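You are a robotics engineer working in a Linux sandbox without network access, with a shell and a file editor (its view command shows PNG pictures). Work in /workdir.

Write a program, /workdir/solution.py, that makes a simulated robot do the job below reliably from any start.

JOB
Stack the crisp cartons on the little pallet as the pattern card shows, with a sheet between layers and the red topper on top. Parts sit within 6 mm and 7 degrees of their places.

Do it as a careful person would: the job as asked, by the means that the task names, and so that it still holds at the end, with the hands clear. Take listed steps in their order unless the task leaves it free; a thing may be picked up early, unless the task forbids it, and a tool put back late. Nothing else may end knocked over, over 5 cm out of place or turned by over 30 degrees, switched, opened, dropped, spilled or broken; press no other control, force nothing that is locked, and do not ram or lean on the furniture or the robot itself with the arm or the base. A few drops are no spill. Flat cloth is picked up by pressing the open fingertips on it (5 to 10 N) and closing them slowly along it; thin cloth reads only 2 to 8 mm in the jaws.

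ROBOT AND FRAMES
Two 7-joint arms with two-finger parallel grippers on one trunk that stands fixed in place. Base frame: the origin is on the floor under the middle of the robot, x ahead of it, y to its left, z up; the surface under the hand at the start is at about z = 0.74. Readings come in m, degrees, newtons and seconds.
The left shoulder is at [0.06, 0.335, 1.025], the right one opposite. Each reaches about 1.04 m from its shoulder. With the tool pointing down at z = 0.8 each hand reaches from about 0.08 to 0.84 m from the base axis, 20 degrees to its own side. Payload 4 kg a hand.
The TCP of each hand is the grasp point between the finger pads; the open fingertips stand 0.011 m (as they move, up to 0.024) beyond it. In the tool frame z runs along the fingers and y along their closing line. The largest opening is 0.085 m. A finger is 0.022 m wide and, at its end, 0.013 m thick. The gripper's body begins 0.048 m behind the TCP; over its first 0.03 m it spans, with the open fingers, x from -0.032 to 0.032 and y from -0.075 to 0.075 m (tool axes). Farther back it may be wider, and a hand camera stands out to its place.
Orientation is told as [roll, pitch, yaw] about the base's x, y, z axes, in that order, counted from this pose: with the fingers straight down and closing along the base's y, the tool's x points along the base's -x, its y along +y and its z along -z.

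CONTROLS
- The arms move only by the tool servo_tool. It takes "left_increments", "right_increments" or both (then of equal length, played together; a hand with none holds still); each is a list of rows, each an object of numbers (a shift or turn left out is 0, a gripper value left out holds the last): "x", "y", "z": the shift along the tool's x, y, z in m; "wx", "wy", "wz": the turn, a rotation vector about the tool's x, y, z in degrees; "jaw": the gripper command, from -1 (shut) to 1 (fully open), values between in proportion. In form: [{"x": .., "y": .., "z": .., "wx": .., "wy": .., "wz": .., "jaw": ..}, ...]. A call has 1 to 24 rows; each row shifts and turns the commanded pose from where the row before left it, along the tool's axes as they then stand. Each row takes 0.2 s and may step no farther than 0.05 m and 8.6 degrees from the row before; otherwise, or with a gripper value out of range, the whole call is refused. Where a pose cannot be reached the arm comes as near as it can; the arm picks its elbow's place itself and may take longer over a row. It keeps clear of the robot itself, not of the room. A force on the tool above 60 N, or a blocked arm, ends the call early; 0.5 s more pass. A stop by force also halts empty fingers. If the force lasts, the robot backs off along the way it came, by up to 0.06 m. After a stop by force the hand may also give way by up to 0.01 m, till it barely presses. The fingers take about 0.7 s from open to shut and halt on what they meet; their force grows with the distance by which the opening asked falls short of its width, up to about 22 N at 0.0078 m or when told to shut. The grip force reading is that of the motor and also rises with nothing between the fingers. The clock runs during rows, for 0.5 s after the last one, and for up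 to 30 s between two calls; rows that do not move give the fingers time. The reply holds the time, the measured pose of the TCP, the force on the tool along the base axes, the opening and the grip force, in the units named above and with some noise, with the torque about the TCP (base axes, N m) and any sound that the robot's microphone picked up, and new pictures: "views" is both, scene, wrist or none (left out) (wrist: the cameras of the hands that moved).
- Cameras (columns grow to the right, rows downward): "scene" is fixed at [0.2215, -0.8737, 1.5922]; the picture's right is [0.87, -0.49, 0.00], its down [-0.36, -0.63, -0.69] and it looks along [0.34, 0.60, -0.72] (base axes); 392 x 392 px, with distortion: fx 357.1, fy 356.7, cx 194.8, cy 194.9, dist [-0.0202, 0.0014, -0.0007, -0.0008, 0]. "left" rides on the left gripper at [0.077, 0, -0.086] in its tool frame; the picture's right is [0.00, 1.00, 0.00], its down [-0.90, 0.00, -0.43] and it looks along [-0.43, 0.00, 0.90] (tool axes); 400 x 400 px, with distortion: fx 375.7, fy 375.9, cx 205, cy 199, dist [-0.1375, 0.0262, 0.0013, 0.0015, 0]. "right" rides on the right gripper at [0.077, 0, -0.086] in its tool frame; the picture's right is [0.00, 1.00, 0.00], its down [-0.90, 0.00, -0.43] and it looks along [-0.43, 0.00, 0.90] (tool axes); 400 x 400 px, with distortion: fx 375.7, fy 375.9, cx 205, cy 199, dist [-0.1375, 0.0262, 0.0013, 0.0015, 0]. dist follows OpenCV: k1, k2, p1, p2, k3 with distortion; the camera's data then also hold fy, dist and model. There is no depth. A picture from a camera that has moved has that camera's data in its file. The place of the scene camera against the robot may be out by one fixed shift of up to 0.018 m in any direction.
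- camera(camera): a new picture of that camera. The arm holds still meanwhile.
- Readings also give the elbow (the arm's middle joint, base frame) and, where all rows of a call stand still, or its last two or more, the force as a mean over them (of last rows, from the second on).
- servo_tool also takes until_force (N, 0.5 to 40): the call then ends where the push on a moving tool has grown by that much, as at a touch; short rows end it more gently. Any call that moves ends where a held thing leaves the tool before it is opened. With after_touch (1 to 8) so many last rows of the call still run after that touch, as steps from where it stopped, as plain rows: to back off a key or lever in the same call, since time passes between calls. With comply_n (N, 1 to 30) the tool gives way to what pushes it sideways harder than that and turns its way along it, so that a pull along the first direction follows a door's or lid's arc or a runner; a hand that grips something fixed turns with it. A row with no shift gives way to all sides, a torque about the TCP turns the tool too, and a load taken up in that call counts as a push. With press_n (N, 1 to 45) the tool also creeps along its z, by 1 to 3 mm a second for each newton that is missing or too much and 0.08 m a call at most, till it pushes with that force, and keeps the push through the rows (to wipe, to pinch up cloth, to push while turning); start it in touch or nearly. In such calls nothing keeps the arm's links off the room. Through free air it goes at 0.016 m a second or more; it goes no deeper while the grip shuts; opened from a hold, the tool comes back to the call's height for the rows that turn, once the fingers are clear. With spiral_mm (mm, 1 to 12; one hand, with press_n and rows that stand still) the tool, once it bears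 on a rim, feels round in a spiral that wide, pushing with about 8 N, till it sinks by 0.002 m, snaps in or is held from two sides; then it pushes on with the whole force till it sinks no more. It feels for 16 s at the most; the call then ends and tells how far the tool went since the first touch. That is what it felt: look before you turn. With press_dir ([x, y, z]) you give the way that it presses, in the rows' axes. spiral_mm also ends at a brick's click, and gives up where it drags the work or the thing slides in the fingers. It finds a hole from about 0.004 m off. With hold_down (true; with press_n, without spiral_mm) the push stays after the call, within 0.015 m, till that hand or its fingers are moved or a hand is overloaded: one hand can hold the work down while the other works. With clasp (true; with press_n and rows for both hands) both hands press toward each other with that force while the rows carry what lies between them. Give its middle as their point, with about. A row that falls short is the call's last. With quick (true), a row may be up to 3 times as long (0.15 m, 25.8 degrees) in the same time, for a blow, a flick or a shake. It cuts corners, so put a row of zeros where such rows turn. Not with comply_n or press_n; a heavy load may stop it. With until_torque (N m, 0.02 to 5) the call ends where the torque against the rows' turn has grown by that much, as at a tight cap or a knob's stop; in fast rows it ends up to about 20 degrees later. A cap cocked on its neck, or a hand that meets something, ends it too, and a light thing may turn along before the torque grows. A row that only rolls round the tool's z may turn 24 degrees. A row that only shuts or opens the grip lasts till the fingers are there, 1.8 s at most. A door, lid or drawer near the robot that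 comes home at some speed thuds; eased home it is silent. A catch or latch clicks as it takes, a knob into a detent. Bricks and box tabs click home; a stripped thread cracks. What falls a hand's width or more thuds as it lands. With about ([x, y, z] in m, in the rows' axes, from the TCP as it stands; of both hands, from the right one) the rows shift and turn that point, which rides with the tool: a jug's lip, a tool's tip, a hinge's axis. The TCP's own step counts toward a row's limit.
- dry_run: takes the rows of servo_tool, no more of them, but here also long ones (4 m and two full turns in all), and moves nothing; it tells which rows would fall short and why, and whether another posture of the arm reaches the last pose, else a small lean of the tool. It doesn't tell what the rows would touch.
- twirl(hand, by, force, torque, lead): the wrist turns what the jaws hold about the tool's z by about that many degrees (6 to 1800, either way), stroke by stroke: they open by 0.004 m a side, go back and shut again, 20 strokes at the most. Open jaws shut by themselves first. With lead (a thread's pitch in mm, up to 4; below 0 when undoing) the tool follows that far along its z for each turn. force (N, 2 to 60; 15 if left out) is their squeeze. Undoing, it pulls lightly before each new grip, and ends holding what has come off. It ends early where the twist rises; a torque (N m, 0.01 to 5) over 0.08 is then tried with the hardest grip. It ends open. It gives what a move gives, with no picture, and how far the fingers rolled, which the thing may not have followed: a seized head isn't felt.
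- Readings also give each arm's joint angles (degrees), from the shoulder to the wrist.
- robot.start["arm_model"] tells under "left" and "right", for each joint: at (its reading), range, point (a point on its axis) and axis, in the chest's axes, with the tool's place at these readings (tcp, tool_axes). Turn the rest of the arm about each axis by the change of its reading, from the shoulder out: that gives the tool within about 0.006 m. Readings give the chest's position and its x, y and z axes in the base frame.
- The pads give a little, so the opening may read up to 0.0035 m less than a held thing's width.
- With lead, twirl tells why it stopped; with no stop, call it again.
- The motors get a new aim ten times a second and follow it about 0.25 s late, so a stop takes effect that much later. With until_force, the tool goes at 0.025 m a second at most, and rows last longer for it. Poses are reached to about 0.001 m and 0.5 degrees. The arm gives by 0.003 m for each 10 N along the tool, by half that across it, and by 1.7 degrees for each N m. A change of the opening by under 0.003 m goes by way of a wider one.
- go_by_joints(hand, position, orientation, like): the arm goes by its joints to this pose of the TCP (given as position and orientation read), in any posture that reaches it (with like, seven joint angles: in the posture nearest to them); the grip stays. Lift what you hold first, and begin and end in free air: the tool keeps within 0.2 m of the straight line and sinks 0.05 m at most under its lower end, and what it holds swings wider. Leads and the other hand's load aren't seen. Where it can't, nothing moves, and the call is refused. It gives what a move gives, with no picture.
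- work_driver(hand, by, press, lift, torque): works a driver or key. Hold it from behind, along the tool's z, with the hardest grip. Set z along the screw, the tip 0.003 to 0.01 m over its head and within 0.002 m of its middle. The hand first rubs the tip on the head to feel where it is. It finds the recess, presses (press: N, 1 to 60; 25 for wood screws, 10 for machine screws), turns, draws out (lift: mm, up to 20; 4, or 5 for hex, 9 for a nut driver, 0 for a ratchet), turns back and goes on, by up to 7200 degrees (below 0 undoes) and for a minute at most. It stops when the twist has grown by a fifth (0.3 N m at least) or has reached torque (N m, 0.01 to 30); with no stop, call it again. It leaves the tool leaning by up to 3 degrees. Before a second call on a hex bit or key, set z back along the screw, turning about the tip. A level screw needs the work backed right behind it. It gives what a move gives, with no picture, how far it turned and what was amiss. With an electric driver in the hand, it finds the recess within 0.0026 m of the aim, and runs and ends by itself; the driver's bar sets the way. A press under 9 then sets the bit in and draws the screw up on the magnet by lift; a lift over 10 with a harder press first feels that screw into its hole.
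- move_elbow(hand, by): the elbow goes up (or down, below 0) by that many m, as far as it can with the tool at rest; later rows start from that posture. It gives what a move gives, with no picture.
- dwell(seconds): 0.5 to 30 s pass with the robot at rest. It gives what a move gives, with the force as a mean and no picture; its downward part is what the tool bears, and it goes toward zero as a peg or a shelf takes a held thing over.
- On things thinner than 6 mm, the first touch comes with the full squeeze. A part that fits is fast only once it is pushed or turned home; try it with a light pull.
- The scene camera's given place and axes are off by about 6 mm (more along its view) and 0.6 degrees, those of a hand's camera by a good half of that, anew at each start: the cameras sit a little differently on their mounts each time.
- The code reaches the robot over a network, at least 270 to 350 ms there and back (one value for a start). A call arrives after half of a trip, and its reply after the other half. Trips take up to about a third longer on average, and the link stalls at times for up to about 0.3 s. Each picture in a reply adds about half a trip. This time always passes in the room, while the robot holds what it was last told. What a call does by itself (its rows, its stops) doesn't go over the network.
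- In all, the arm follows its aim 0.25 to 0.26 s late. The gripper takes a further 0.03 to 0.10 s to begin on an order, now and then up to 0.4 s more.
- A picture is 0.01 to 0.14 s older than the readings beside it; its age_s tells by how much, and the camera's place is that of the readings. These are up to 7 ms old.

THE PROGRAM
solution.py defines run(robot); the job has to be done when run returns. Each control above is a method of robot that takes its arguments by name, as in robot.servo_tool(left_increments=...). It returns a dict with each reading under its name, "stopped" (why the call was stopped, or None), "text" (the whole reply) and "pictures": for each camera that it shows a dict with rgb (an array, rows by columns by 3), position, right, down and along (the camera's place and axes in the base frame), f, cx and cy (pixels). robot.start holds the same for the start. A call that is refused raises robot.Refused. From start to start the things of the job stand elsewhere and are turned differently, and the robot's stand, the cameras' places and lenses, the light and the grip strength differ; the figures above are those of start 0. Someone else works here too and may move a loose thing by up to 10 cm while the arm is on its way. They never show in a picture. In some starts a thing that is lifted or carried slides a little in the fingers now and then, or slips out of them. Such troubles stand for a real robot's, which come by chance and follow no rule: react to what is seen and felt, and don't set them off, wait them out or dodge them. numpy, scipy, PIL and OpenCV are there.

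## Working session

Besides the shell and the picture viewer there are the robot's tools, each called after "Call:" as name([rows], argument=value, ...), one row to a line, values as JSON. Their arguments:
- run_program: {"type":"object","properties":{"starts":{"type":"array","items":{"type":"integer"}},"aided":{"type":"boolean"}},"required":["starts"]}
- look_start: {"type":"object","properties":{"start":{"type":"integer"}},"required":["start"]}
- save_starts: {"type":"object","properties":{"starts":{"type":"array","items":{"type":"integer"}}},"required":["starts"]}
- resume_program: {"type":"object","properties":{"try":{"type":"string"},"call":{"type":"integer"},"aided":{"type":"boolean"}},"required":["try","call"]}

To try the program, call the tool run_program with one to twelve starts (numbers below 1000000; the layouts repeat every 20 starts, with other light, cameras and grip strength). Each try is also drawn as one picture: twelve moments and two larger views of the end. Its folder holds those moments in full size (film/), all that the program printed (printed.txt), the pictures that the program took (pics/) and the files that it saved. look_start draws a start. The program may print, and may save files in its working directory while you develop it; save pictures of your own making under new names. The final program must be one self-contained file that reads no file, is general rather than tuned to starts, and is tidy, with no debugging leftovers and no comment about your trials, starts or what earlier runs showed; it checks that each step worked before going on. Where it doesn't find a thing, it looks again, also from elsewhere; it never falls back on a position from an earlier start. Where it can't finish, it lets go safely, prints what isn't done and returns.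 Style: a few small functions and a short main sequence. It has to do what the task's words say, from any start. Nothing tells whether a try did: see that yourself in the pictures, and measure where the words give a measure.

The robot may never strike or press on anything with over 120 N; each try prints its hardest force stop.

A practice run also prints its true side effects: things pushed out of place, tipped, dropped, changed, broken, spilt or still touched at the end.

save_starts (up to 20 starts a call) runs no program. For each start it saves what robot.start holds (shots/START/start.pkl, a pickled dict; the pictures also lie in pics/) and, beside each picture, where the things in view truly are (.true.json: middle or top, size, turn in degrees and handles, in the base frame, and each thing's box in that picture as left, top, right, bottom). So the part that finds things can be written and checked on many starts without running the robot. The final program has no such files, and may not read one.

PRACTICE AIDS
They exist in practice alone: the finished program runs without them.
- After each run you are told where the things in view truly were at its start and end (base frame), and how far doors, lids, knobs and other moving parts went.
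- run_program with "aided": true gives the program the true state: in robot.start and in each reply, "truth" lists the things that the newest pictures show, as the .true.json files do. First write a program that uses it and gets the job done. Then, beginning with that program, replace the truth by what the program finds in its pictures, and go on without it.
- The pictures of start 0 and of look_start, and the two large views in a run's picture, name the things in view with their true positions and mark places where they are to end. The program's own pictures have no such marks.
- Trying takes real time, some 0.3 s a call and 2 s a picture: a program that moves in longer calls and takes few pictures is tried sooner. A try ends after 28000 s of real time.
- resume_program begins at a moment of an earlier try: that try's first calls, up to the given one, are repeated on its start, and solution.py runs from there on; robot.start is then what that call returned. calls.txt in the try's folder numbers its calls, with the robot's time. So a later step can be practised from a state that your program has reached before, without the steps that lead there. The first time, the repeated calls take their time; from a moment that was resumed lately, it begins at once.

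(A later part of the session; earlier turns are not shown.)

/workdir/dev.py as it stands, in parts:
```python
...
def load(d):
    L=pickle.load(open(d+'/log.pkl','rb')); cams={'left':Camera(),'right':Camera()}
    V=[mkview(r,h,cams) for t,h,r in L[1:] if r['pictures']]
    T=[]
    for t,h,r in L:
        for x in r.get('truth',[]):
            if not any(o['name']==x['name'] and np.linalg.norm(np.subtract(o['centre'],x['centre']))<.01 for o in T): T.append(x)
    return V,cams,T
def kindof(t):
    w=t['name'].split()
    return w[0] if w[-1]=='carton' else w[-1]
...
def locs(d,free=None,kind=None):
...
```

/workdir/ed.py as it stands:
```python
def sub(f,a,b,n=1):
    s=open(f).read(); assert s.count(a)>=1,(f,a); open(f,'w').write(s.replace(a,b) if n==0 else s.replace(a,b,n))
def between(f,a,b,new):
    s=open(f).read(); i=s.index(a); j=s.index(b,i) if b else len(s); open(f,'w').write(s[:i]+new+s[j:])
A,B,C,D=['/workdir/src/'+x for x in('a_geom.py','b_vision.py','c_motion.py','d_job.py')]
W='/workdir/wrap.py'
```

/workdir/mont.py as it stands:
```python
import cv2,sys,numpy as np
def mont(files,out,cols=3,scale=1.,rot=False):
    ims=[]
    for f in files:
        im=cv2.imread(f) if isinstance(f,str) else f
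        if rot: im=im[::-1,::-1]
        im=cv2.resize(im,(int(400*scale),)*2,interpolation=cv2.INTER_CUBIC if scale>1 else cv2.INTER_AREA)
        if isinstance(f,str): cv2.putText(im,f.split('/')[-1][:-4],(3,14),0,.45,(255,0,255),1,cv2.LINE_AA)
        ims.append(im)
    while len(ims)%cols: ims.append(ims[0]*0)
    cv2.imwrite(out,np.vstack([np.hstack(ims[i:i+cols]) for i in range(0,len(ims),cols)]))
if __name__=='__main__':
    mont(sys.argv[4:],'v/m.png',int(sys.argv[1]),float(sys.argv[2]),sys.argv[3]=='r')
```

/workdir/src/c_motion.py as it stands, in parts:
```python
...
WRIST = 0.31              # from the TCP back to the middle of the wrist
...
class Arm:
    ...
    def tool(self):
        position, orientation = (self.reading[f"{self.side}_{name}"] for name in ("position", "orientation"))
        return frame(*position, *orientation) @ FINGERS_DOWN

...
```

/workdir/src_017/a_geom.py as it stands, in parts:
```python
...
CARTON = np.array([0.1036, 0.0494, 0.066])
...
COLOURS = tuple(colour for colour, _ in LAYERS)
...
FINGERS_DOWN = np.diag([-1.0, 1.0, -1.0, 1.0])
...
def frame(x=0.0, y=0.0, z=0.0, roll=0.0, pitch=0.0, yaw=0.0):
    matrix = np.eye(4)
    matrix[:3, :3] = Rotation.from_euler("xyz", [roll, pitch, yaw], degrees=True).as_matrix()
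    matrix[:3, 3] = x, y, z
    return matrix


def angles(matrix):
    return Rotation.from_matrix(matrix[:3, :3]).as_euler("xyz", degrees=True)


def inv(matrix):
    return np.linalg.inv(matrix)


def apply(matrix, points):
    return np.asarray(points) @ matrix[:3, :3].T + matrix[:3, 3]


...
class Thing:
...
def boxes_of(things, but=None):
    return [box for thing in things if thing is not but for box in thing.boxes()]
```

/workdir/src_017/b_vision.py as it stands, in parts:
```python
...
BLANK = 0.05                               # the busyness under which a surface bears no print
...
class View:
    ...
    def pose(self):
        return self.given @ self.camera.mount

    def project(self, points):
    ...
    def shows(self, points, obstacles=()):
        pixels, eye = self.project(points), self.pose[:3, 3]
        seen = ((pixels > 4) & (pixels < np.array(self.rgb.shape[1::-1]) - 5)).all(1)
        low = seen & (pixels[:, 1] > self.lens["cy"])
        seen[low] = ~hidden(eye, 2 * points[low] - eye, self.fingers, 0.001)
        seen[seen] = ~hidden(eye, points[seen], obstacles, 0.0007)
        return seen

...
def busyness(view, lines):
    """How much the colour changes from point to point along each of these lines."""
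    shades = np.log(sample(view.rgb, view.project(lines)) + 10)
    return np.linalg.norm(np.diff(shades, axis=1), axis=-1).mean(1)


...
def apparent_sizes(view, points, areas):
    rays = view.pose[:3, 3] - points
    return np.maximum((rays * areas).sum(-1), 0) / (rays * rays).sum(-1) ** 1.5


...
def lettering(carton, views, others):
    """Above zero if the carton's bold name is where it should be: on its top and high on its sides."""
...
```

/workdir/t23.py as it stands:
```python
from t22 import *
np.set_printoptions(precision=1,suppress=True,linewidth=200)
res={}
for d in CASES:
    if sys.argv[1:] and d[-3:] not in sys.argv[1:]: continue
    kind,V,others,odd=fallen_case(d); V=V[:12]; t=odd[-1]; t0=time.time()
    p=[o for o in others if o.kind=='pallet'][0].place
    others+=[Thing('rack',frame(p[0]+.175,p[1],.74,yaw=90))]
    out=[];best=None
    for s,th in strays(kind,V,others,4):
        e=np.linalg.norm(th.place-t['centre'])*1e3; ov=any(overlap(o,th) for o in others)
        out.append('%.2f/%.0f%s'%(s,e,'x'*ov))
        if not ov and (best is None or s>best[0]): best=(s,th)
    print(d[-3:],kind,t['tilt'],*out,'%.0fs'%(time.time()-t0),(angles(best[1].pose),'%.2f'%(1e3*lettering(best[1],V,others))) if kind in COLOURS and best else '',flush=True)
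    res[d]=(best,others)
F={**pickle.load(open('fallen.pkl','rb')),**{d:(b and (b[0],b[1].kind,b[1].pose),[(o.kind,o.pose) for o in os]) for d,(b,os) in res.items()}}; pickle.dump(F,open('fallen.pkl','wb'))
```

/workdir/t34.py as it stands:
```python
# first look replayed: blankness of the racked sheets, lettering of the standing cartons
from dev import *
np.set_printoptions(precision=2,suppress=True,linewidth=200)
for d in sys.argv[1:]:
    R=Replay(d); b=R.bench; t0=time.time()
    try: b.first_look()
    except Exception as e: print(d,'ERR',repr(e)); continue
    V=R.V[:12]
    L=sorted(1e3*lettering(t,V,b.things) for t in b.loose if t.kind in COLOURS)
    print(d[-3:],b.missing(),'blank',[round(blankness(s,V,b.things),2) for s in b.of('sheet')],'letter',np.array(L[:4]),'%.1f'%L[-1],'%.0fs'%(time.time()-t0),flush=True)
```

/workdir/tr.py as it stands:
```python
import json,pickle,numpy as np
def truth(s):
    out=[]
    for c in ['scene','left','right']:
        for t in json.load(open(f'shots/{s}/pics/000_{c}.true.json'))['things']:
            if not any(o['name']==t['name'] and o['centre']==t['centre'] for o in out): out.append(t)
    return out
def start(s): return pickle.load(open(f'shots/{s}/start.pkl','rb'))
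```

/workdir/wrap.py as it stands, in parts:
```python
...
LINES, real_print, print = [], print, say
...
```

```bash
cd /workdir && cat > lg.sh <<'E'
# lg.sh RUN START FROM TO : log lines between call numbers
awk -v a=$3 -v b=$4 '{n=substr($1,2)+0; if(n>=a&&n<=b)print}' runs/$1_start$2/full.txt | sed -E 's/ s[0-9,-]+,825\/[0-9T-]+//g; s/ +/ /g' | grep -v "planned in [0-9] s" | cut -c1-${5:-190}
E
chmod +x lg.sh; ./lg.sh 018 726 327 360; echo; ./lg.sh 018 728 528 560; echo; ./lg.sh 018 730 438 510;  echo; ./lg.sh 018 733 240 346
```

```text
[327 808s] update: missing {} g631,143,773/104 g475,-237,874/90 g356,136,773/89 b448,134,773/91 b448,-33,772/82 b422,-549,773/97 b324,-386,773/129 t579,-516,740/90 g381,-176,865/33T90 
[327 808s] planned in 11 s
[327 808s] pick green right cost 9.1 [ 381.3 -176.5 865.7] -> [360.5 -9.5 791.8] set_aside grip 0.7 0 [ 0.4 -24.8 -146.3] [ -0. 65. 180.] 0.085
[330 848s] locate green resting 1.00 moved [0.5 0. 0.3] [ 0. -0. -0.] err [ 0.6 1. -0.3 -0.2 90. ]
[336 857s] sits green True err [ 0.9 0.5 -0.3 -0.3 90. ]
[336 857s] held 0.065 7.2
[342 871s] joints right [54.5, 62.6, -50.4, 129.3, 96.1, 107.7, -175.7] [0.3436, -0.0087, 0.8658]
[357 896s] locate green resting 1.00 moved [ 0.2 -0. 0.7] [-0. 0. 0.] err [ 1.2 1.2 -0.3 -0.2 90. ]
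[357 896s] Looking again: the green part doesn't come down on the table

[528 1250s] locate blue resting 1.00 moved [-2.1 0.1 0. ] [ 0. 0. -0.2] err [-0.8 -1.2 -0. -0.5 0. ]
[535 1260s] locate blue gripped 1.00 moved [ 1.7 1.1 -1.3] [ 0. 1.8 -0. ] err [-1.6 0.5 -1.3 -0.2 0. ]
[535 1260s] sits blue True err [-0.7 -1.3 0. -0.2 0. ]
[535 1260s] held 0.0495 11.6
[557 1302s] locate blue resting 1.00 moved [1.5 0.2 0. ] [ 0. 0. -0.3] err [-1.4 -0.6 -0. -0.6 0. ]
[557 1302s] Looking again: the hand doesn't reach its place

[438 1034s] update: missing {} b419,163,772/86 b427,-506,773/90 b475,-131,943/-90 t578,-432,740/91 b440,-16,793/111T87 
[438 1034s] planned in 36 s
[438 1034s] pick blue right cost 0.0 [440.2 -16.9 793.1] -> [479.6 41. 791.8] set_aside grip 0.0 0 [ 0.2 -2.6 -73.6] [ 0. 0. 180.] 0.0744
[441 1075s] locate blue resting 1.00 moved [ 0.1 0.3 -1.4] [ 0.1 -0. 0. ] err [ 0.5 1.3 0.1 5.1 93. ]
[449 1087s] sits blue True err [-0.4 1. 0.1 6.9 93. ]
[449 1087s] held 0.0487 10.3
[462 1110s] locate blue resting 1.00 moved [0. 1.5 2.1] [-0.3 0. -0. ] err [ -1.5 1.5 -0.2 -90. 90. ]
[462 1110s] pick blue right cost 7.1 [477.5 42.5 791.8] -> [359.6 41. 773. ] set_aside grip 0.0 0 [ -0. 45. 179.7] [ 0. -45. -0.] 0.0744
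[464 1118s] locate blue resting 1.00 moved [ 0. -0.4 0.4] [-0. 0. -0.] err [ -1.9 1.2 -0.2 -90. 90. ]
[472 1130s] sits blue True err [-2. -0.4 -0.2 36.8 90. ]
[472 1130s] held 0.0498 11.0
[483 1153s] locate blue resting 1.00 moved [-0.1 0.2 0. ] [ 0. 0. -0.3] err None
[483 1153s] pick blue right cost 0.0 [359.7 40.8 773. ] -> [ 392.2 -104.1 943. ] stack grip 0.0 0 [ 0. 0. 179.7] [ 0. 0. 179.9] 0.0744
[486 1162s] locate blue resting 1.00 moved [-0.4 -0.3 0. ] [0. 0. 0.] err None
[492 1171s] locate blue gripped 1.00 moved [ 0.2 -0.7 -1.6] [-0. 0.6 -0. ] err [ -1.2 0.3 -1.6 -0.2 180. ]
[492 1171s] sits blue True err [ -0.9 -0.4 0. -0.2 180. ]
[492 1171s] held 0.0489 10.4
[494 1176s] follow blue 0.57 moved [ 6.4 0.9 -2.2] [-0. -7.1 -0. ] err [ -7.3 -1.2 -2.2 -0.3 180. ]
[505 1199s] locate blue resting 1.00 moved [-1.1 -0.1 0. ] [0. 0. 0.] err None
[505 1199s] Looking again: the blue part has slid far in the fingers

[241 707s] update: missing {} o631,75,773/88 o381,96,772/82 o469,-281,773/89 g552,68,773/90 g655,207,773/87 g374,255,773/96 g386,-391,772/86 b479,-433,773/90 b472,97,773/97 b472,251,773/92 b
[241 707s] planned in 24 s
[241 707s] shove blue right [ 479.2 -433.6 773. ] -> [ 478.8 -393.6 773. ]
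[258 777s] locate blue resting 1.00 moved [-5.3 -0.7 0. ] [ 0. 0. -0.1] err [-0.5 1.1 0. -0.5 0. ]
[258 777s] planned in 10 s
[258 777s] pick orange right cost 10.2 [ 540.5 -452.7 779.2] -> [ 410.1 -509.1 791.8] set_aside grip 0.7 0 [ 0.2 -7. -93.5] [ 0. 65. -90.] 0.07400000000000001
[260 793s] locate orange resting 1.00 moved [-5.4 -1.8 -1.5] [ 0.3 -0.9 0. ] err [ 0.4 0.8 -0.8 -0.4 90. ]
[267 803s] Looking again: the fingers landed on something at the orange part
[293 868s] update: missing {} o631,75,773/88 o381,97,772/82 o469,-281,773/89 g552,68,773/90 g655,207,773/87 g374,255,773/96 g386,-391,772/86 b479,-399,773/90 b472,97,773/97 b472,251,773/92 b
[293 868s] planned in 20 s
[293 868s] pick orange right cost 11.8 [ 541.9 -446.6 779.2] -> [ 410.1 -509.1 791.8] set_aside grip 0.0 0 [ 0.3 63. -94. ] [ -0. -45. -90.] 0.085
[296 896s] locate orange resting 0.84 moved [ 1.7 0.6 -0.2] [ 0. -0.1 0. ] err [ 0. -0.5 -0.8 -0.3 90. ]
[301 905s] sits orange True err [-0.4 -1.4 -0.8 -0.3 90. ]
[301 905s] held 0.0648 9.8
[311 925s] locate orange resting 1.00 moved [-0. 1.5 -0.2] [-0.5 0. -0. ] err [ 0.2 0.4 -0.2 -90. 90. ]
[311 925s] pick orange right cost 11.1 [ 410.2 -507.6 791.8] -> [ 590.1 -509.1 773. ] set_aside grip 0.0 0 [ 0. -25. -0.5] [ 0. 65. -90.] 0.0744
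[314 937s] locate orange resting 1.00 moved [-0. 0.6 0. ] [-0.2 0. -0. ] err [ 0.2 1. -0.2 -90. 90. ]
[323 950s] sits orange True err [ 0.2 -0.5 -0.2 -10.4 90. ]
[323 950s] held 0.0479 10.9
[344 999s] locate orange resting 1.00 moved [-0. 0.2 0.9] [-0.2 0. -0. ] err [ 0.3 1.6 -0.2 -89. 90. ]
[344 999s] Looking again: the orange part doesn't come down on the table
```

```bash
cd /workdir && cat > cl.py <<'E'
import pickle,sys
d='runs/%s_start%s'%tuple(sys.argv[1:3]); a,b=map(int,sys.argv[3:5])
for n,name,k,r in pickle.load(open(d+'/log.pkl','rb')):
    if r and a<=n<=b:
        h='left' if 'left_increments' in k or k.get('hand')=='left' else 'right'
        print(n,h[0],len(k.get(h+'_increments',[])),k.get('until_force',''),[round(x*1e3) for x in r[h+'_position']],[round(x) for x in r[h+'_orientation']],round(r[h+'_grip_width']*1e3),[round(x) for x in r[h+'_force']],'J',[round(x) for x in r[h+'_joint angles']],(r['stopped'] or '')[:40],r.get('heard') or '', r['text'][:0] if 'short' not in r['text'] and 'reach' not in r['text'] else [l for l in r['text'].split('\n') if 'short' in l or 'reach' in l][0][:110])
E
python3 cl.py 018 726 337 346; echo; python3 cl.py 018 728 535 546; ./lg.sh 018 728 520 527;  echo; python3 cl.py 018 733 324 334; python3 -c "
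from tr import start
print([j['range'] for j in start(0)['arm_model']['right']['joints']] if isinstance(start(0)['arm_model']['right'],dict) and 'joints' in start(0)['arm_model']['right'] else start(0)['arm_model']['right'])"
```

```text
337 r 16  [344, -10, 903] [0, 65, 180] 65 [0, 0, 0] J [94, 40, 6, 131, 86, 61, -170]   
338 r 1  [345, -10, 902] [0, 65, 180] 65 [0, 0, 0] J [93, 41, 6, 131, 86, 61, -170]   
339 r 1  [344, -9, 904] [1, 65, -179] 65 [0, 0, 0] J [94, 40, 6, 131, 86, 61, -169]   
340 r 1  [344, -10, 904] [0, 65, 180] 65 [0, 0, 0] J [94, 40, 6, 131, 86, 61, -170]   
341 r 1  [345, -10, 904] [0, 65, 180] 65 [1, 0, 0] J [93, 40, 6, 131, 86, 61, -170]   
342 r 1 2.5 [344, -9, 866] [0, 65, 180] 65 [0, 0, 0] J [54, 63, -50, 129, 96, 108, -176]   
343 r 1 2.5 [346, -6, 839] [1, 65, -179] 65 [1, 0, 0] J [51, 73, -56, 128, 101, 118, -176]   right hand out of reach, approached as far as the arm can: row 1 (row 1: joint 6, 7 at its end (1 is at the sh
344 r 2 2.5 [347, -5, 829] [1, 64, -179] 65 [0, 0, 0] J [51, 74, -55, 127, 102, 117, -176]   right hand out of reach, approached as far as the arm can: row 1 (row 1: joint 6, 7 at its end (1 is at the sh
345 r 2 2.5 [348, -5, 821] [2, 64, -179] 65 [0, 1, 1] J [50, 75, -55, 127, 103, 117, -175]   right hand out of reach, approached as far as the arm can: row 1 (row 1: joint 6, 7 at its end (1 is at the sh
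346 r 15  [367, -184, 1003] [0, -25, -146] 65 [0, 1, 0] J [-12, 52, -85, 86, 37, 108, -40]   

535 r 2  [270, -329, 797] [0, -45, 82] 50 [-2, 0, 0] J [-60, 45, -13, 138, -41, 37, -8]   
536 r 24  [337, -223, 1087] [0, -44, -175] 49 [0, 0, 0] J [-5, 33, -34, 75, 0, 117, -26]   right hand out of reach, approached as far as the arm can: row 21 (row 21: joint 6 at its end (1 is at the sho
537 r 18  [338, -222, 1087] [0, -44, -174] 49 [0, 0, 0] J [-4, 33, -32, 75, 0, 117, -25]   right hand out of reach, approached as far as the arm can: row 1 (row 1: joint 6 at its end (1 is at the shoul
538 r 21  [338, -218, 1089] [-1, -43, -171] 49 [0, 1, 0] J [1, 31, -26, 75, -1, 118, -20]   right hand out of reach, approached as far as the arm can: row 1 (row 1: joint 6 at its end (1 is at the shoul
539 r 21  [337, -215, 1090] [-1, -43, -169] 49 [0, 0, -1] J [4, 31, -23, 75, -1, 118, -18]   right hand out of reach, approached as far as the arm can: row 1 (row 1: joint 6 at its end (1 is at the shoul
540 r 21  [336, -211, 1091] [-2, -42, -166] 49 [-1, 1, -1] J [7, 30, -19, 75, -1, 118, -14]   right hand out of reach, approached as far as the arm can: row 1 (row 1: joint 6 at its end (1 is at the shoul
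541 r 20  [335, -206, 1091] [-2, -41, -162] 49 [-1, 0, -1] J [12, 29, -15, 75, -1, 117, -11]   right hand out of reach, approached as far as the arm can: row 1 (row 1: joint 6 at its end (1 is at the shoul
542 r 16  [269, -327, 1064] [0, -45, 82] 49 [0, 0, 0] J [-32, 1, 19, 120, -32, 93, -39]   
543 r 1  [270, -327, 1064] [0, -45, 82] 49 [0, 0, -1] J [-32, 1, 19, 120, -32, 92, -39]   
544 r 1  [270, -326, 1064] [0, -45, 82] 49 [0, 0, 0] J [-32, 0, 19, 120, -32, 92, -39]   
545 r 1  [269, -327, 1064] [0, -46, 82] 49 [0, 0, 0] J [-32, 1, 19, 121, -32, 93, -39]   
546 r 1 2.5 [269, -326, 1027] [0, -45, 82] 49 [0, 0, -1] J [-32, 4, 19, 125, -32, 86, -34]   
[525 1239s] locate blue resting 1.00 moved [ 1.2 -0.5 0. ] [0. 0. 0.] err [-0.1 0.1 0. -0.1 0. ]
[525 1239s] pick blue right cost 7.5 [ 269.6 -325.1 773. ] -> [309.2 40.7 773. ] set_aside grip 0.0 0 [ 0. -45. 81.7] [ 0. -45. 0.] 0.0744

324 r 24  [509, -534, 950] [0, 25, 150] 48 [-1, 0, -1] J [-7, 17, 20, 113, -7, 26, 0]   
325 r 16  [589, -549, 898] [1, 65, -90] 48 [0, 0, 0] J [-50, 87, -61, 19, 4, 117, 112]   
326 r 1  [590, -554, 898] [0, 64, -91] 48 [0, 0, 0] J [-50, 89, -74, 16, 16, 118, 109]   
327 r 1  [590, -554, 898] [0, 64, -91] 48 [1, 0, 0] J [-50, 88, -74, 16, 16, 118, 109]   right hand out of reach, approached as far as the arm can: row 1 (row 1: joint 6 at its end (1 is at the shoul
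328 r 1  [589, -550, 898] [1, 65, -90] 48 [0, 2, 0] J [-50, 87, -61, 18, 3, 117, 112]   
329 r 1  [589, -550, 898] [1, 65, -90] 48 [0, -1, -1] J [-50, 87, -61, 18, 3, 117, 112]   right hand out of reach, approached as far as the arm can: row 1 (row 1: joint 6 at its end (1 is at the shoul
330 r 1 2.5 [588, -550, 861] [0, 65, -90] 48 [0, 0, -1] J [-49, 90, -60, 15, 4, 118, 114]   
331 r 1 2.5 [590, -549, 823] [0, 65, -90] 48 [0, 0, -1] J [-47, 94, -58, 10, 5, 119, 117]   
332 r 1 2.5 [589, -549, 811] [1, 65, -89] 48 [0, 0, -1] J [-47, 95, -58, 10, 5, 118, 119]   right hand out of reach, approached as far as the arm can: row 1 (row 1: joint 6 at its end (1 is at the shoul
333 r 2 2.5 [588, -550, 789] [0, 65, -90] 48 [1, 0, 0] J [-46, 97, -58, 7, 6, 119, 120]   right hand out of reach, approached as far as the arm can: row 1 (row 1: joint 6 at its end (1 is at the shoul
334 r 24  [482, -528, 956] [0, 12, 112] 48 [0, 0, 0] J [4, 22, 32, 101, -4, 51, -41]   
{'at': [-8.5, 17.73, -44.84, 83.79, 12.47, 83.57, 143.65], 'range': [[-175.0, 175.0], [-126.0, 126.0], [-175.0, 175.0], [2.0, 145.0], [-175.0, 175.0], [-117.0, 117.0], [-175.0, 175.0]], 'point': [[0.06, -0.33, -0.1284], [0.0592, -0.3353, 0.0], [0.1216, -0.3511, 0.2004], [0.1814, -0.3555, 0.4021], [0.3447, -0.2275, 0.3803], [0.4293, -0.165, 0.3684], [0.4293, -0.1648, 0.201]], 'axis': [[0.0, 0.0, 1.0], [0.1478, 0.989, 0.0], [-0.3012, 0.045, -0.9525], [-0.5595, 0.8005, 0.2148], [-0.8002, -0.5892, 0.1116], [-0.5929, 0.8053, 0.0001], [-0.0002, -0.0003, 1.0]], 'slides': [False, False, False, False, False, False, False], 'tcp': [0.4293, -0.1647, 0.0589], 'tool_axes': [[-1.0, -0.0003, -0.0002], [-0.0003, 1.0, 0.0003], [0.0002, 0.0003, -1.0]]}
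```

```bash
cd /workdir && export OMP_NUM_THREADS=1 && cat > t38.py <<'E'
from dev import *
np.set_printoptions(precision=0,suppress=True,linewidth=200)
UP,FORE=0.4208,0.3143
def wj(tool,sh):
    wrist=apply(tool,(0,0,-WRIST))-sh; d=np.linalg.norm(wrist)
    heading=np.degrees(np.arctan2(wrist[1],wrist[0]))
    drop=np.degrees(np.arccos(np.clip((FORE**2+d*d-UP**2)/(2*FORE*d),-1,1))-np.arcsin(wrist[2]/d))
    fore=Rotation.from_euler('ZY',[heading,90+drop],degrees=True)
    return (fore.inv()*Rotation.from_matrix(tool[:3,:3])).as_euler('ZYZ',degrees=True)
if __name__=='__main__':
  rows=[]
  for d in sorted(glob.glob('runs/018*')):
    for n,name,k,r in pickle.load(open(d+'/log.pkl','rb')):
        if r:
            h='left' if 'left_increments' in k or k.get('hand')=='left' else 'right'
            T=frame(*r[h+'_position'],*r[h+'_orientation'])@FINGERS_DOWN
            rows.append((d[-3:],n,h,T,r[h+'_joint angles'],'out of reach' in r['text']))
  pickle.dump(rows,open('joints.pkl','wb'))
  last=None
  for s,n,h,T,J,bad in rows:
    if T[2,2]>-.8 and T[2,3]<.93:
        key=(s,tuple((angles(T@FINGERS_DOWN)/20).round()),bad)
        if key!=last: print(s,n,h[0],T[:3,3]*1e3,angles(T@FINGERS_DOWN),np.array(J),wj(T,np.array([.06,.335*(1 if h=='left' else -1),1.025])),'BAD'*bad)
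        last=key
E
python3 t38.py | awk 'NR<=48'
```

```text
725 76 l [454. 246. 890.] [ -1.  45. 107.] [-65.  55. -71. 122.  15.  26.  70.] [-64.  52. -34.] 
725 87 l [490. 282. 900.] [ -0. -46. -90.] [-33.  40. -17. 101. -37.  62. -48.] [-46.  68. 140.] 
725 88 l [489. 282. 899.] [  0. -45. -90.] [-33.  40. -17. 101. -37.  63. -48.] [-46.  68. 140.] 
725 90 l [488. 282. 823.] [ -0. -45. -90.] [-33.  48. -17. 103. -37.  54. -42.] [-49.  61. 148.] 
725 92 l [489. 282. 778.] [  0. -46. -90.] [-34.  54. -17. 103. -38.  49. -37.] [-52.  58. 154.] 
725 268 r [ 370. -238.  909.] [ -65.    0. -180.] [-43.  43. -16. 122. -48.  66.  69.] [ 54.  74. 104.] 
726 160 r [ 420. -287.  908.] [-65.   0. 180.] [-51.  48. -26. 109. -39.  68.  56.] [ 51.  80. 111.] 
726 162 r [ 419. -287.  883.] [ -65.    0. -180.] [-50.  52. -25. 110. -38.  65.  58.] [ 51.  77. 108.] 
726 244 r [ 516. -389.  846.] [  1.  45. -64.] [-48.  70. -55.  68.  14.  87. 118.] [27. 91. 30.] 
726 255 r [343. -10. 903.] [ -0. -45.   0.] [ 56.  30. -31. 126.  80.  61.  33.] [-74.  47. 142.] 
726 269 l [360.  69. 868.] [-0. 65. 90.] [-46.  73. -64. 133. -44.   7. 141.] [-88.  65.   1.] 
726 270 l [360.  70. 868.] [-0. 65. 90.] [-46.  73. -64. 133. -44.   7. 141.] [-88.  65.   1.] 
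726 272 l [361.  50. 848.] [ 0. 65. 90.] [-42.  78. -64. 132. -43.   2. 142.] [-92.  65.   4.] 
726 337 r [344. -10. 903.] [ -0.  65. 180.] [  94.   40.    6.  131.   86.   61. -170.] [-86.  65. -10.] 
726 339 r [344.  -9. 904.] [   1.   65. -179.] [  94.   40.    6.  131.   86.   61. -169.] [-86.  65. -11.] 
726 340 r [344. -10. 904.] [ -0.  65. 180.] [  94.   40.    6.  131.   86.   61. -170.] [-86.  65. -10.] 
726 343 r [346.  -6. 839.] [   1.   65. -179.] [  51.   73.  -56.  128.  101.  118. -176.] [-91.  65.  -1.] BAD
726 395 r [346. -10. 906.] [ -1.  65. 179.] [  96.   40.   10.  131.   86.   59. -170.] [-86.  65. -11.] 
726 396 r [347.  -9. 906.] [   1.   65. -180.] [  96.   40.   10.  131.   86.   59. -169.] [-86.  65. -12.] 
726 398 r [348.  -9. 850.] [   1.   65. -179.] [  50.   71.  -57.  129.  100.  118. -176.] [-91.  65.  -1.] BAD
726 449 r [344. -10. 903.] [   0.   65. -179.] [  97.   41.   11.  131.   86.   58. -170.] [-86.  65. -10.] 
726 451 r [346. -10. 866.] [ -0.  65. 180.] [  51.   68.  -57.  129.   98.  116. -175.] [-89.  65.  -3.] 
726 452 r [347.  -9. 856.] [ -0.  65. 180.] [  50.   70.  -57.  129.   99.  117. -176.] [-90.  65.  -2.] BAD
726 454 r [348.  -7. 838.] [   1.   65. -179.] [  51.   73.  -56.  128.  101.  118. -176.] [-91.  65.  -0.] BAD
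726 503 r [344. -10. 902.] [ -0.  65. 180.] [  96.   41.    9.  131.   86.   59. -171.] [-87.  65. -10.] 
726 504 r [345. -10. 903.] [   1.   66. -179.] [  96.   41.   10.  131.   86.   60. -170.] [-87.  66. -10.] 
726 506 r [345.  -8. 853.] [   1.   65. -180.] [  51.   70.  -57.  128.   99.  117. -175.] [-89.  65.  -2.] BAD
726 557 r [348.  -9. 904.] [   1.   65. -180.] [  98.   41.   12.  131.   85.   57. -169.] [-86.  65. -11.] 
726 558 r [347. -10. 903.] [ -0.  65. 180.] [  98.   40.   12.  132.   86.   57. -170.] [-87.  65. -10.] 
726 559 r [346. -10. 904.] [   0.   65. -179.] [  98.   41.   12.  131.   86.   57. -170.] [-87.  65. -10.] 
726 560 r [347. -10. 904.] [ -0.  65. 179.] [  98.   40.   12.  131.   86.   57. -169.] [-86.  65. -11.] 
726 562 r [348.  -8. 840.] [   1.   65. -179.] [  50.   72.  -56.  128.  101.  118. -176.] [-91.  65.   0.] BAD
727 77 r [523. -91. 924.] [-12.  44.  81.] [  66.   60.   48.   61.    1.   89. -124.] [-34.  97. -34.] 
727 90 r [ 359. -658.  917.] [ -0. -44. -90.] [-10.  23.  13. 128.  76.  37.  45.] [-78.  42. 137.] 
727 93 r [ 359. -660.  837.] [  0. -45. -90.] [ -8.  37.  17. 131.  98.  32.  16.] [-97.  42. 162.] 
727 95 r [ 362. -611.  887.] [  0. -45. -90.] [ -1.  27.  14. 132.  78.  38.  33.] [-79.  45. 150.] 
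727 96 r [ 362. -611.  887.] [  0. -45. -90.] [ -1.  27.  14. 132.  78.  38.  33.] [-79.  45. 150.] 
727 98 r [ 301. -657.  882.] [  -0.   45. -180.] [-112.   35.  -35.  127.  -58.   30.  135.] [72. 48. 31.] 
727 109 r [ 318. -658.  913.] [  0. -45.  -0.] [-66.  26.  23. 127. -73.  59. -35.] [  70.   49. -141.] 
727 254 r [ 422. -285.  909.] [-65.   0. 180.] [-43.  46. -14. 110. -45.  73.  62.] [ 51.  79. 111.] 
728 164 r [ 370. -236.  908.] [-65.  -0. 180.] [-47.  44. -22. 123. -47.  62.  66.] [ 55.  73. 104.] 
728 526 r [ 272. -360.  863.] [  0. -42.  96.] [-53.  32. -11. 127. -24.  58. -22.] [  29.   60. -164.] 
728 527 r [ 264. -369.  856.] [ -0. -45.  82.] [-63.  34.  -8. 132. -32.  54. -16.] [  35.   56. -169.] 
730 206 r [ 420. -234.  907.] [ -65.    0. -180.] [-42.  46. -22. 114. -47.  65.  61.] [ 57.  76. 109.] 
730 463 r [434.  43. 884.] [ -0.  45. 180.] [  98.   41.   45.  115.   44.   18. -107.] [-77.  42. -47.] 
730 466 r [448.  42. 861.] [   1.   45. -180.] [  94.   45.   43.  114.   52.   15. -115.] [-81.  41. -43.] 
730 467 r [449.  43. 863.] [ -0.  45. 180.] [  94.   44.   43.  114.   52.   15. -114.] [-81.  41. -44.] 
730 474 r [315.  40. 899.] [ -0. -45.   0.] [ 55.  38. -42. 118.  79.  73.  33.] [-66.  50. 138.] 
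```

```bash
cd /workdir && export OMP_NUM_THREADS=1 && python3 - <<'E'
from t38 import *
rows=pickle.load(open('joints.pkl','rb'))
from collections import defaultdict
B=defaultdict(list)
for s,n,h,T,J,bad in rows:
    if bad: B[s].append(n)
print(dict(B))
Q=np.array([[*wj(T,np.array([.06,.335*(1 if h=='left' else -1),1.025])),T[2,3],T[2,2],*J] for s,n,h,T,J,bad in rows if not bad])
v=Q[:,4]<-.99
print('bend of upright tool',np.percentile(Q[v,1],[0,1,50,99,100]),'actual',np.percentile(Q[v,10],[0,1,50,99,100]))
print('below 1.03',np.percentile(Q[v&(Q[:,3]<1.03),1],[0,1,50,99,100]))
E
cat > t39.py <<'E'
# lettering in single close views
from dev import *
for d in sys.argv[1:]:
    out=[]
    for n,k,V in locs(d,'resting'):
        if k['kind'] in COLOURS and k['share']>.58:
            th=Thing(k['kind'],k['after']); T=[t for t in V[-1].reply['truth'] if kindof(t)==th.kind and np.linalg.norm(th.place-t['centre'])<.01]
            L=lettering(th,V,[Thing(*o) for o in k['others']])
            out.append((L,n,T[0]['tilt'] if T else None,round(th.pose[2,2])))
    out.sort(); print(d[-3:],len(out),' '.join('%.1f@%d:%s/%d'%o for o in out[:7]),'median %.0f'%out[len(out)//2][0],flush=True)
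E
python3 t39.py runs/018*
```

```text
{'726': [288, 289, 343, 344, 345, 398, 399, 400, 452, 453, 454, 506, 507, 508, 562, 563, 564], '728': [536, 537, 538, 539, 540, 541, 595, 596, 597, 598, 599, 600, 655, 656, 657, 658, 659, 660, 713, 714, 715, 716, 717, 718], '733': [86, 122, 123, 327, 329, 332, 333, 385, 387, 390, 391, 392], '735': [116, 167, 170, 171, 172, 173]}
bend of upright tool [ 14.  24.  69.  98. 103.] actual [-71.  24.  71. 100. 110.]
below 1.03 [ 14.  20.  58.  86. 102.]
725 40 -0.3@96:0/1 -0.1@77:90/0 53.0@213:0/1 54.1@573:0/1 59.6@435:0/1 60.8@213:0/1 63.4@573:0/1 median 230
726 30 20.3@287:0/1 24.1@270:90/0 52.9@145:0/1 63.8@145:0/1 70.3@145:0/1 72.4@145:0/1 272.8@116:0/1 median 337
727 41 -0.0@119:0/1 0.0@97:90/0 0.1@99:90/0 47.6@239:0/1 51.3@239:0/1 54.6@547:0/1 58.5@239:0/1 median 268
728 40 7.3@674:0/1 7.5@557:0/1 9.8@732:0/1 10.7@617:0/1 17.6@528:0/1 19.1@586:0/1 21.6@703:0/1 median 257
730 44 -3.6@534:None/1 -3.1@583:180/1 -2.8@711:180/1 -2.8@635:180/1 -1.5@462:90/0 -0.4@483:None/1 -0.2@464:90/0 median 77
733 17 -58.4@311:90/0 -0.1@121:0/1 -0.1@204:0/1 -0.1@188:90/0 -0.1@104:90/0 24.6@98:90/0 28.5@258:0/1 median 39
735 43 -0.3@133:0/1 0.0@106:114/0 36.8@619:0/1 37.8@327:0/1 40.4@327:0/1 44.1@619:0/1 44.4@474:0/1 median 221
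736 43 33.0@289:0/1 36.0@289:0/1 36.2@648:0/1 38.5@506:0/1 42.5@289:0/1 45.4@506:0/1 47.3@648:0/1 median 227
```

```bash
cd /workdir && export OMP_NUM_THREADS=1 && python3 - <<'E'
from ed import *
between(B,'''def lettering(carton''',None,'''def lettering(carton, views, others):
    """Above zero if the carton's bold name is where it should be: on its top and high on its sides."""
    along, across = np.linspace(-0.025, 0.025, 20)[:, None] * (1, 0, 0), np.linspace(-1, 1, 5)[:, None, None]
    strips = {1: np.vstack([0.005 * across + height for height in (0.0155, -0.0155)]) * (0, 0, 1),
              2: 0.015 * across * (0, 1, 0)}
    total = 0
    for view, axis, side in itertools.product(views, strips, (-1, 1)):
        normal = side * np.eye(3)[axis]
        lines = apply(carton.pose, along + strips[axis] + normal * CARTON / 2)
        if view.shows(lines.reshape(-1, 3), boxes_of(others, but=carton)).all():
            busy = busyness(view, lines) + 0.001
            ratio = busy[:5].mean() / busy[5:].mean() if axis == 1 else (busy.mean() / BLANK) ** side
            total += np.log(ratio) * apparent_sizes(view, lines, carton.pose[:3, :3] @ normal).mean() ** 2
    return total
''')
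E
python3 t39.py runs/018*; sed -i 's/1e3\*lettering/lettering/' t34.py t23.py; (python3 t34.py runs/018_start72[56] > /tmp/a.txt &  python3 t23.py 602 613 > /tmp/b.txt 2>&1; wait); cat /tmp/a.txt /tmp/b.txt
```

```text
725 40 -7.5@96:0/1 -3.2@77:90/0 445.0@213:0/1 451.1@573:0/1 475.5@435:0/1 481.1@213:0/1 489.6@573:0/1 median 1715
726 30 189.9@270:90/0 194.9@287:0/1 457.3@145:0/1 501.4@145:0/1 562.9@145:0/1 570.6@145:0/1 1040.1@467:90/0 median 1437
727 41 -0.0@119:0/1 0.0@97:90/0 1.9@99:90/0 421.7@239:0/1 450.5@547:0/1 459.6@78:82/0 461.9@239:0/1 median 1795
728 40 85.8@674:0/1 86.1@557:0/1 108.1@732:0/1 115.1@617:0/1 180.2@528:0/1 193.5@586:0/1 204.9@703:0/1 median 1749
730 44 -82.5@534:None/1 -68.8@583:180/1 -61.0@711:180/1 -58.5@635:180/1 -21.4@483:None/1 -20.5@462:90/0 -6.8@464:90/0 median 566
733 17 -2.8@121:0/1 -2.7@204:0/1 -1.9@188:90/0 -1.7@104:90/0 0.0@311:90/0 176.1@98:90/0 226.1@79:90/0 median 371
735 43 -7.1@133:0/1 0.0@106:114/0 356.4@619:0/1 366.5@327:0/1 381.4@327:0/1 400.7@474:0/1 401.5@619:0/1 median 1630
736 43 342.8@289:0/1 359.0@289:0/1 359.4@648:0/1 366.7@506:0/1 409.1@506:0/1 415.9@648:0/1 417.0@289:0/1 median 1601
725 {} blank [np.float64(0.9), np.float64(1.0)] letter [19.97 23.88 25.97 55.09] 113.8 48s
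726 {} blank [np.float64(0.86), np.float64(1.0)] letter [39.59 50.63 58.09 75.74] 188.6 45s
602 orange 90 0.69/4 0.95/1 0.95/1 0.80/11 0.95/1 0.80/11 0.95/1 0.80/11 18s (array([ 90. ,  -1.7, -88.3]), '105.19')
613 orange 0 0.64/9 0.96/1 0.96/1 0.74/11 0.96/1 0.54/2 0.56/3 0.96/1 18s (array([179.8,   0. , -60. ]), '-370.03')
```

```bash
cd /workdir && export OMP_NUM_THREADS=1 && python3 - <<'E'
from dev import *
ims=[]
for s,ns in ((725,(77,96)),(735,(133,)),(733,(121,311)),(730,(462,))):
    for n,k,V in locs('runs/018_start%d'%s,'resting'):
        if n in ns:
            th=Thing(k['kind'],k['after']); v=V[-1]; im=v.lens['rgb'][...,::-1].copy()
            along, across = np.linspace(-0.025, 0.025, 20)[:, None] * (1, 0, 0), np.linspace(-1, 1, 5)[:, None, None]
            for side in (-1,1):
              for h,c in ((.0155,(0,255,0)),(-.0155,(255,0,255))):
                P=apply(th.pose,along+(0.005*across+h)*(0,0,1)+(0,side*CARTON[1]/2,0))
                if apparent_sizes(v,P,side*th.pose[:3,1]).mean()>0: cv2.polylines(im,[cv2.convexHull(np.int32(v.project(P).reshape(-1,2)))],True,c,1)
            cv2.putText(im,'%d@%d'%(s,n),(3,20),0,.6,(255,0,255),2); ims.append(im)
mont(ims,'v/m.png',3,1)
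E
```

```text
(no output)
```

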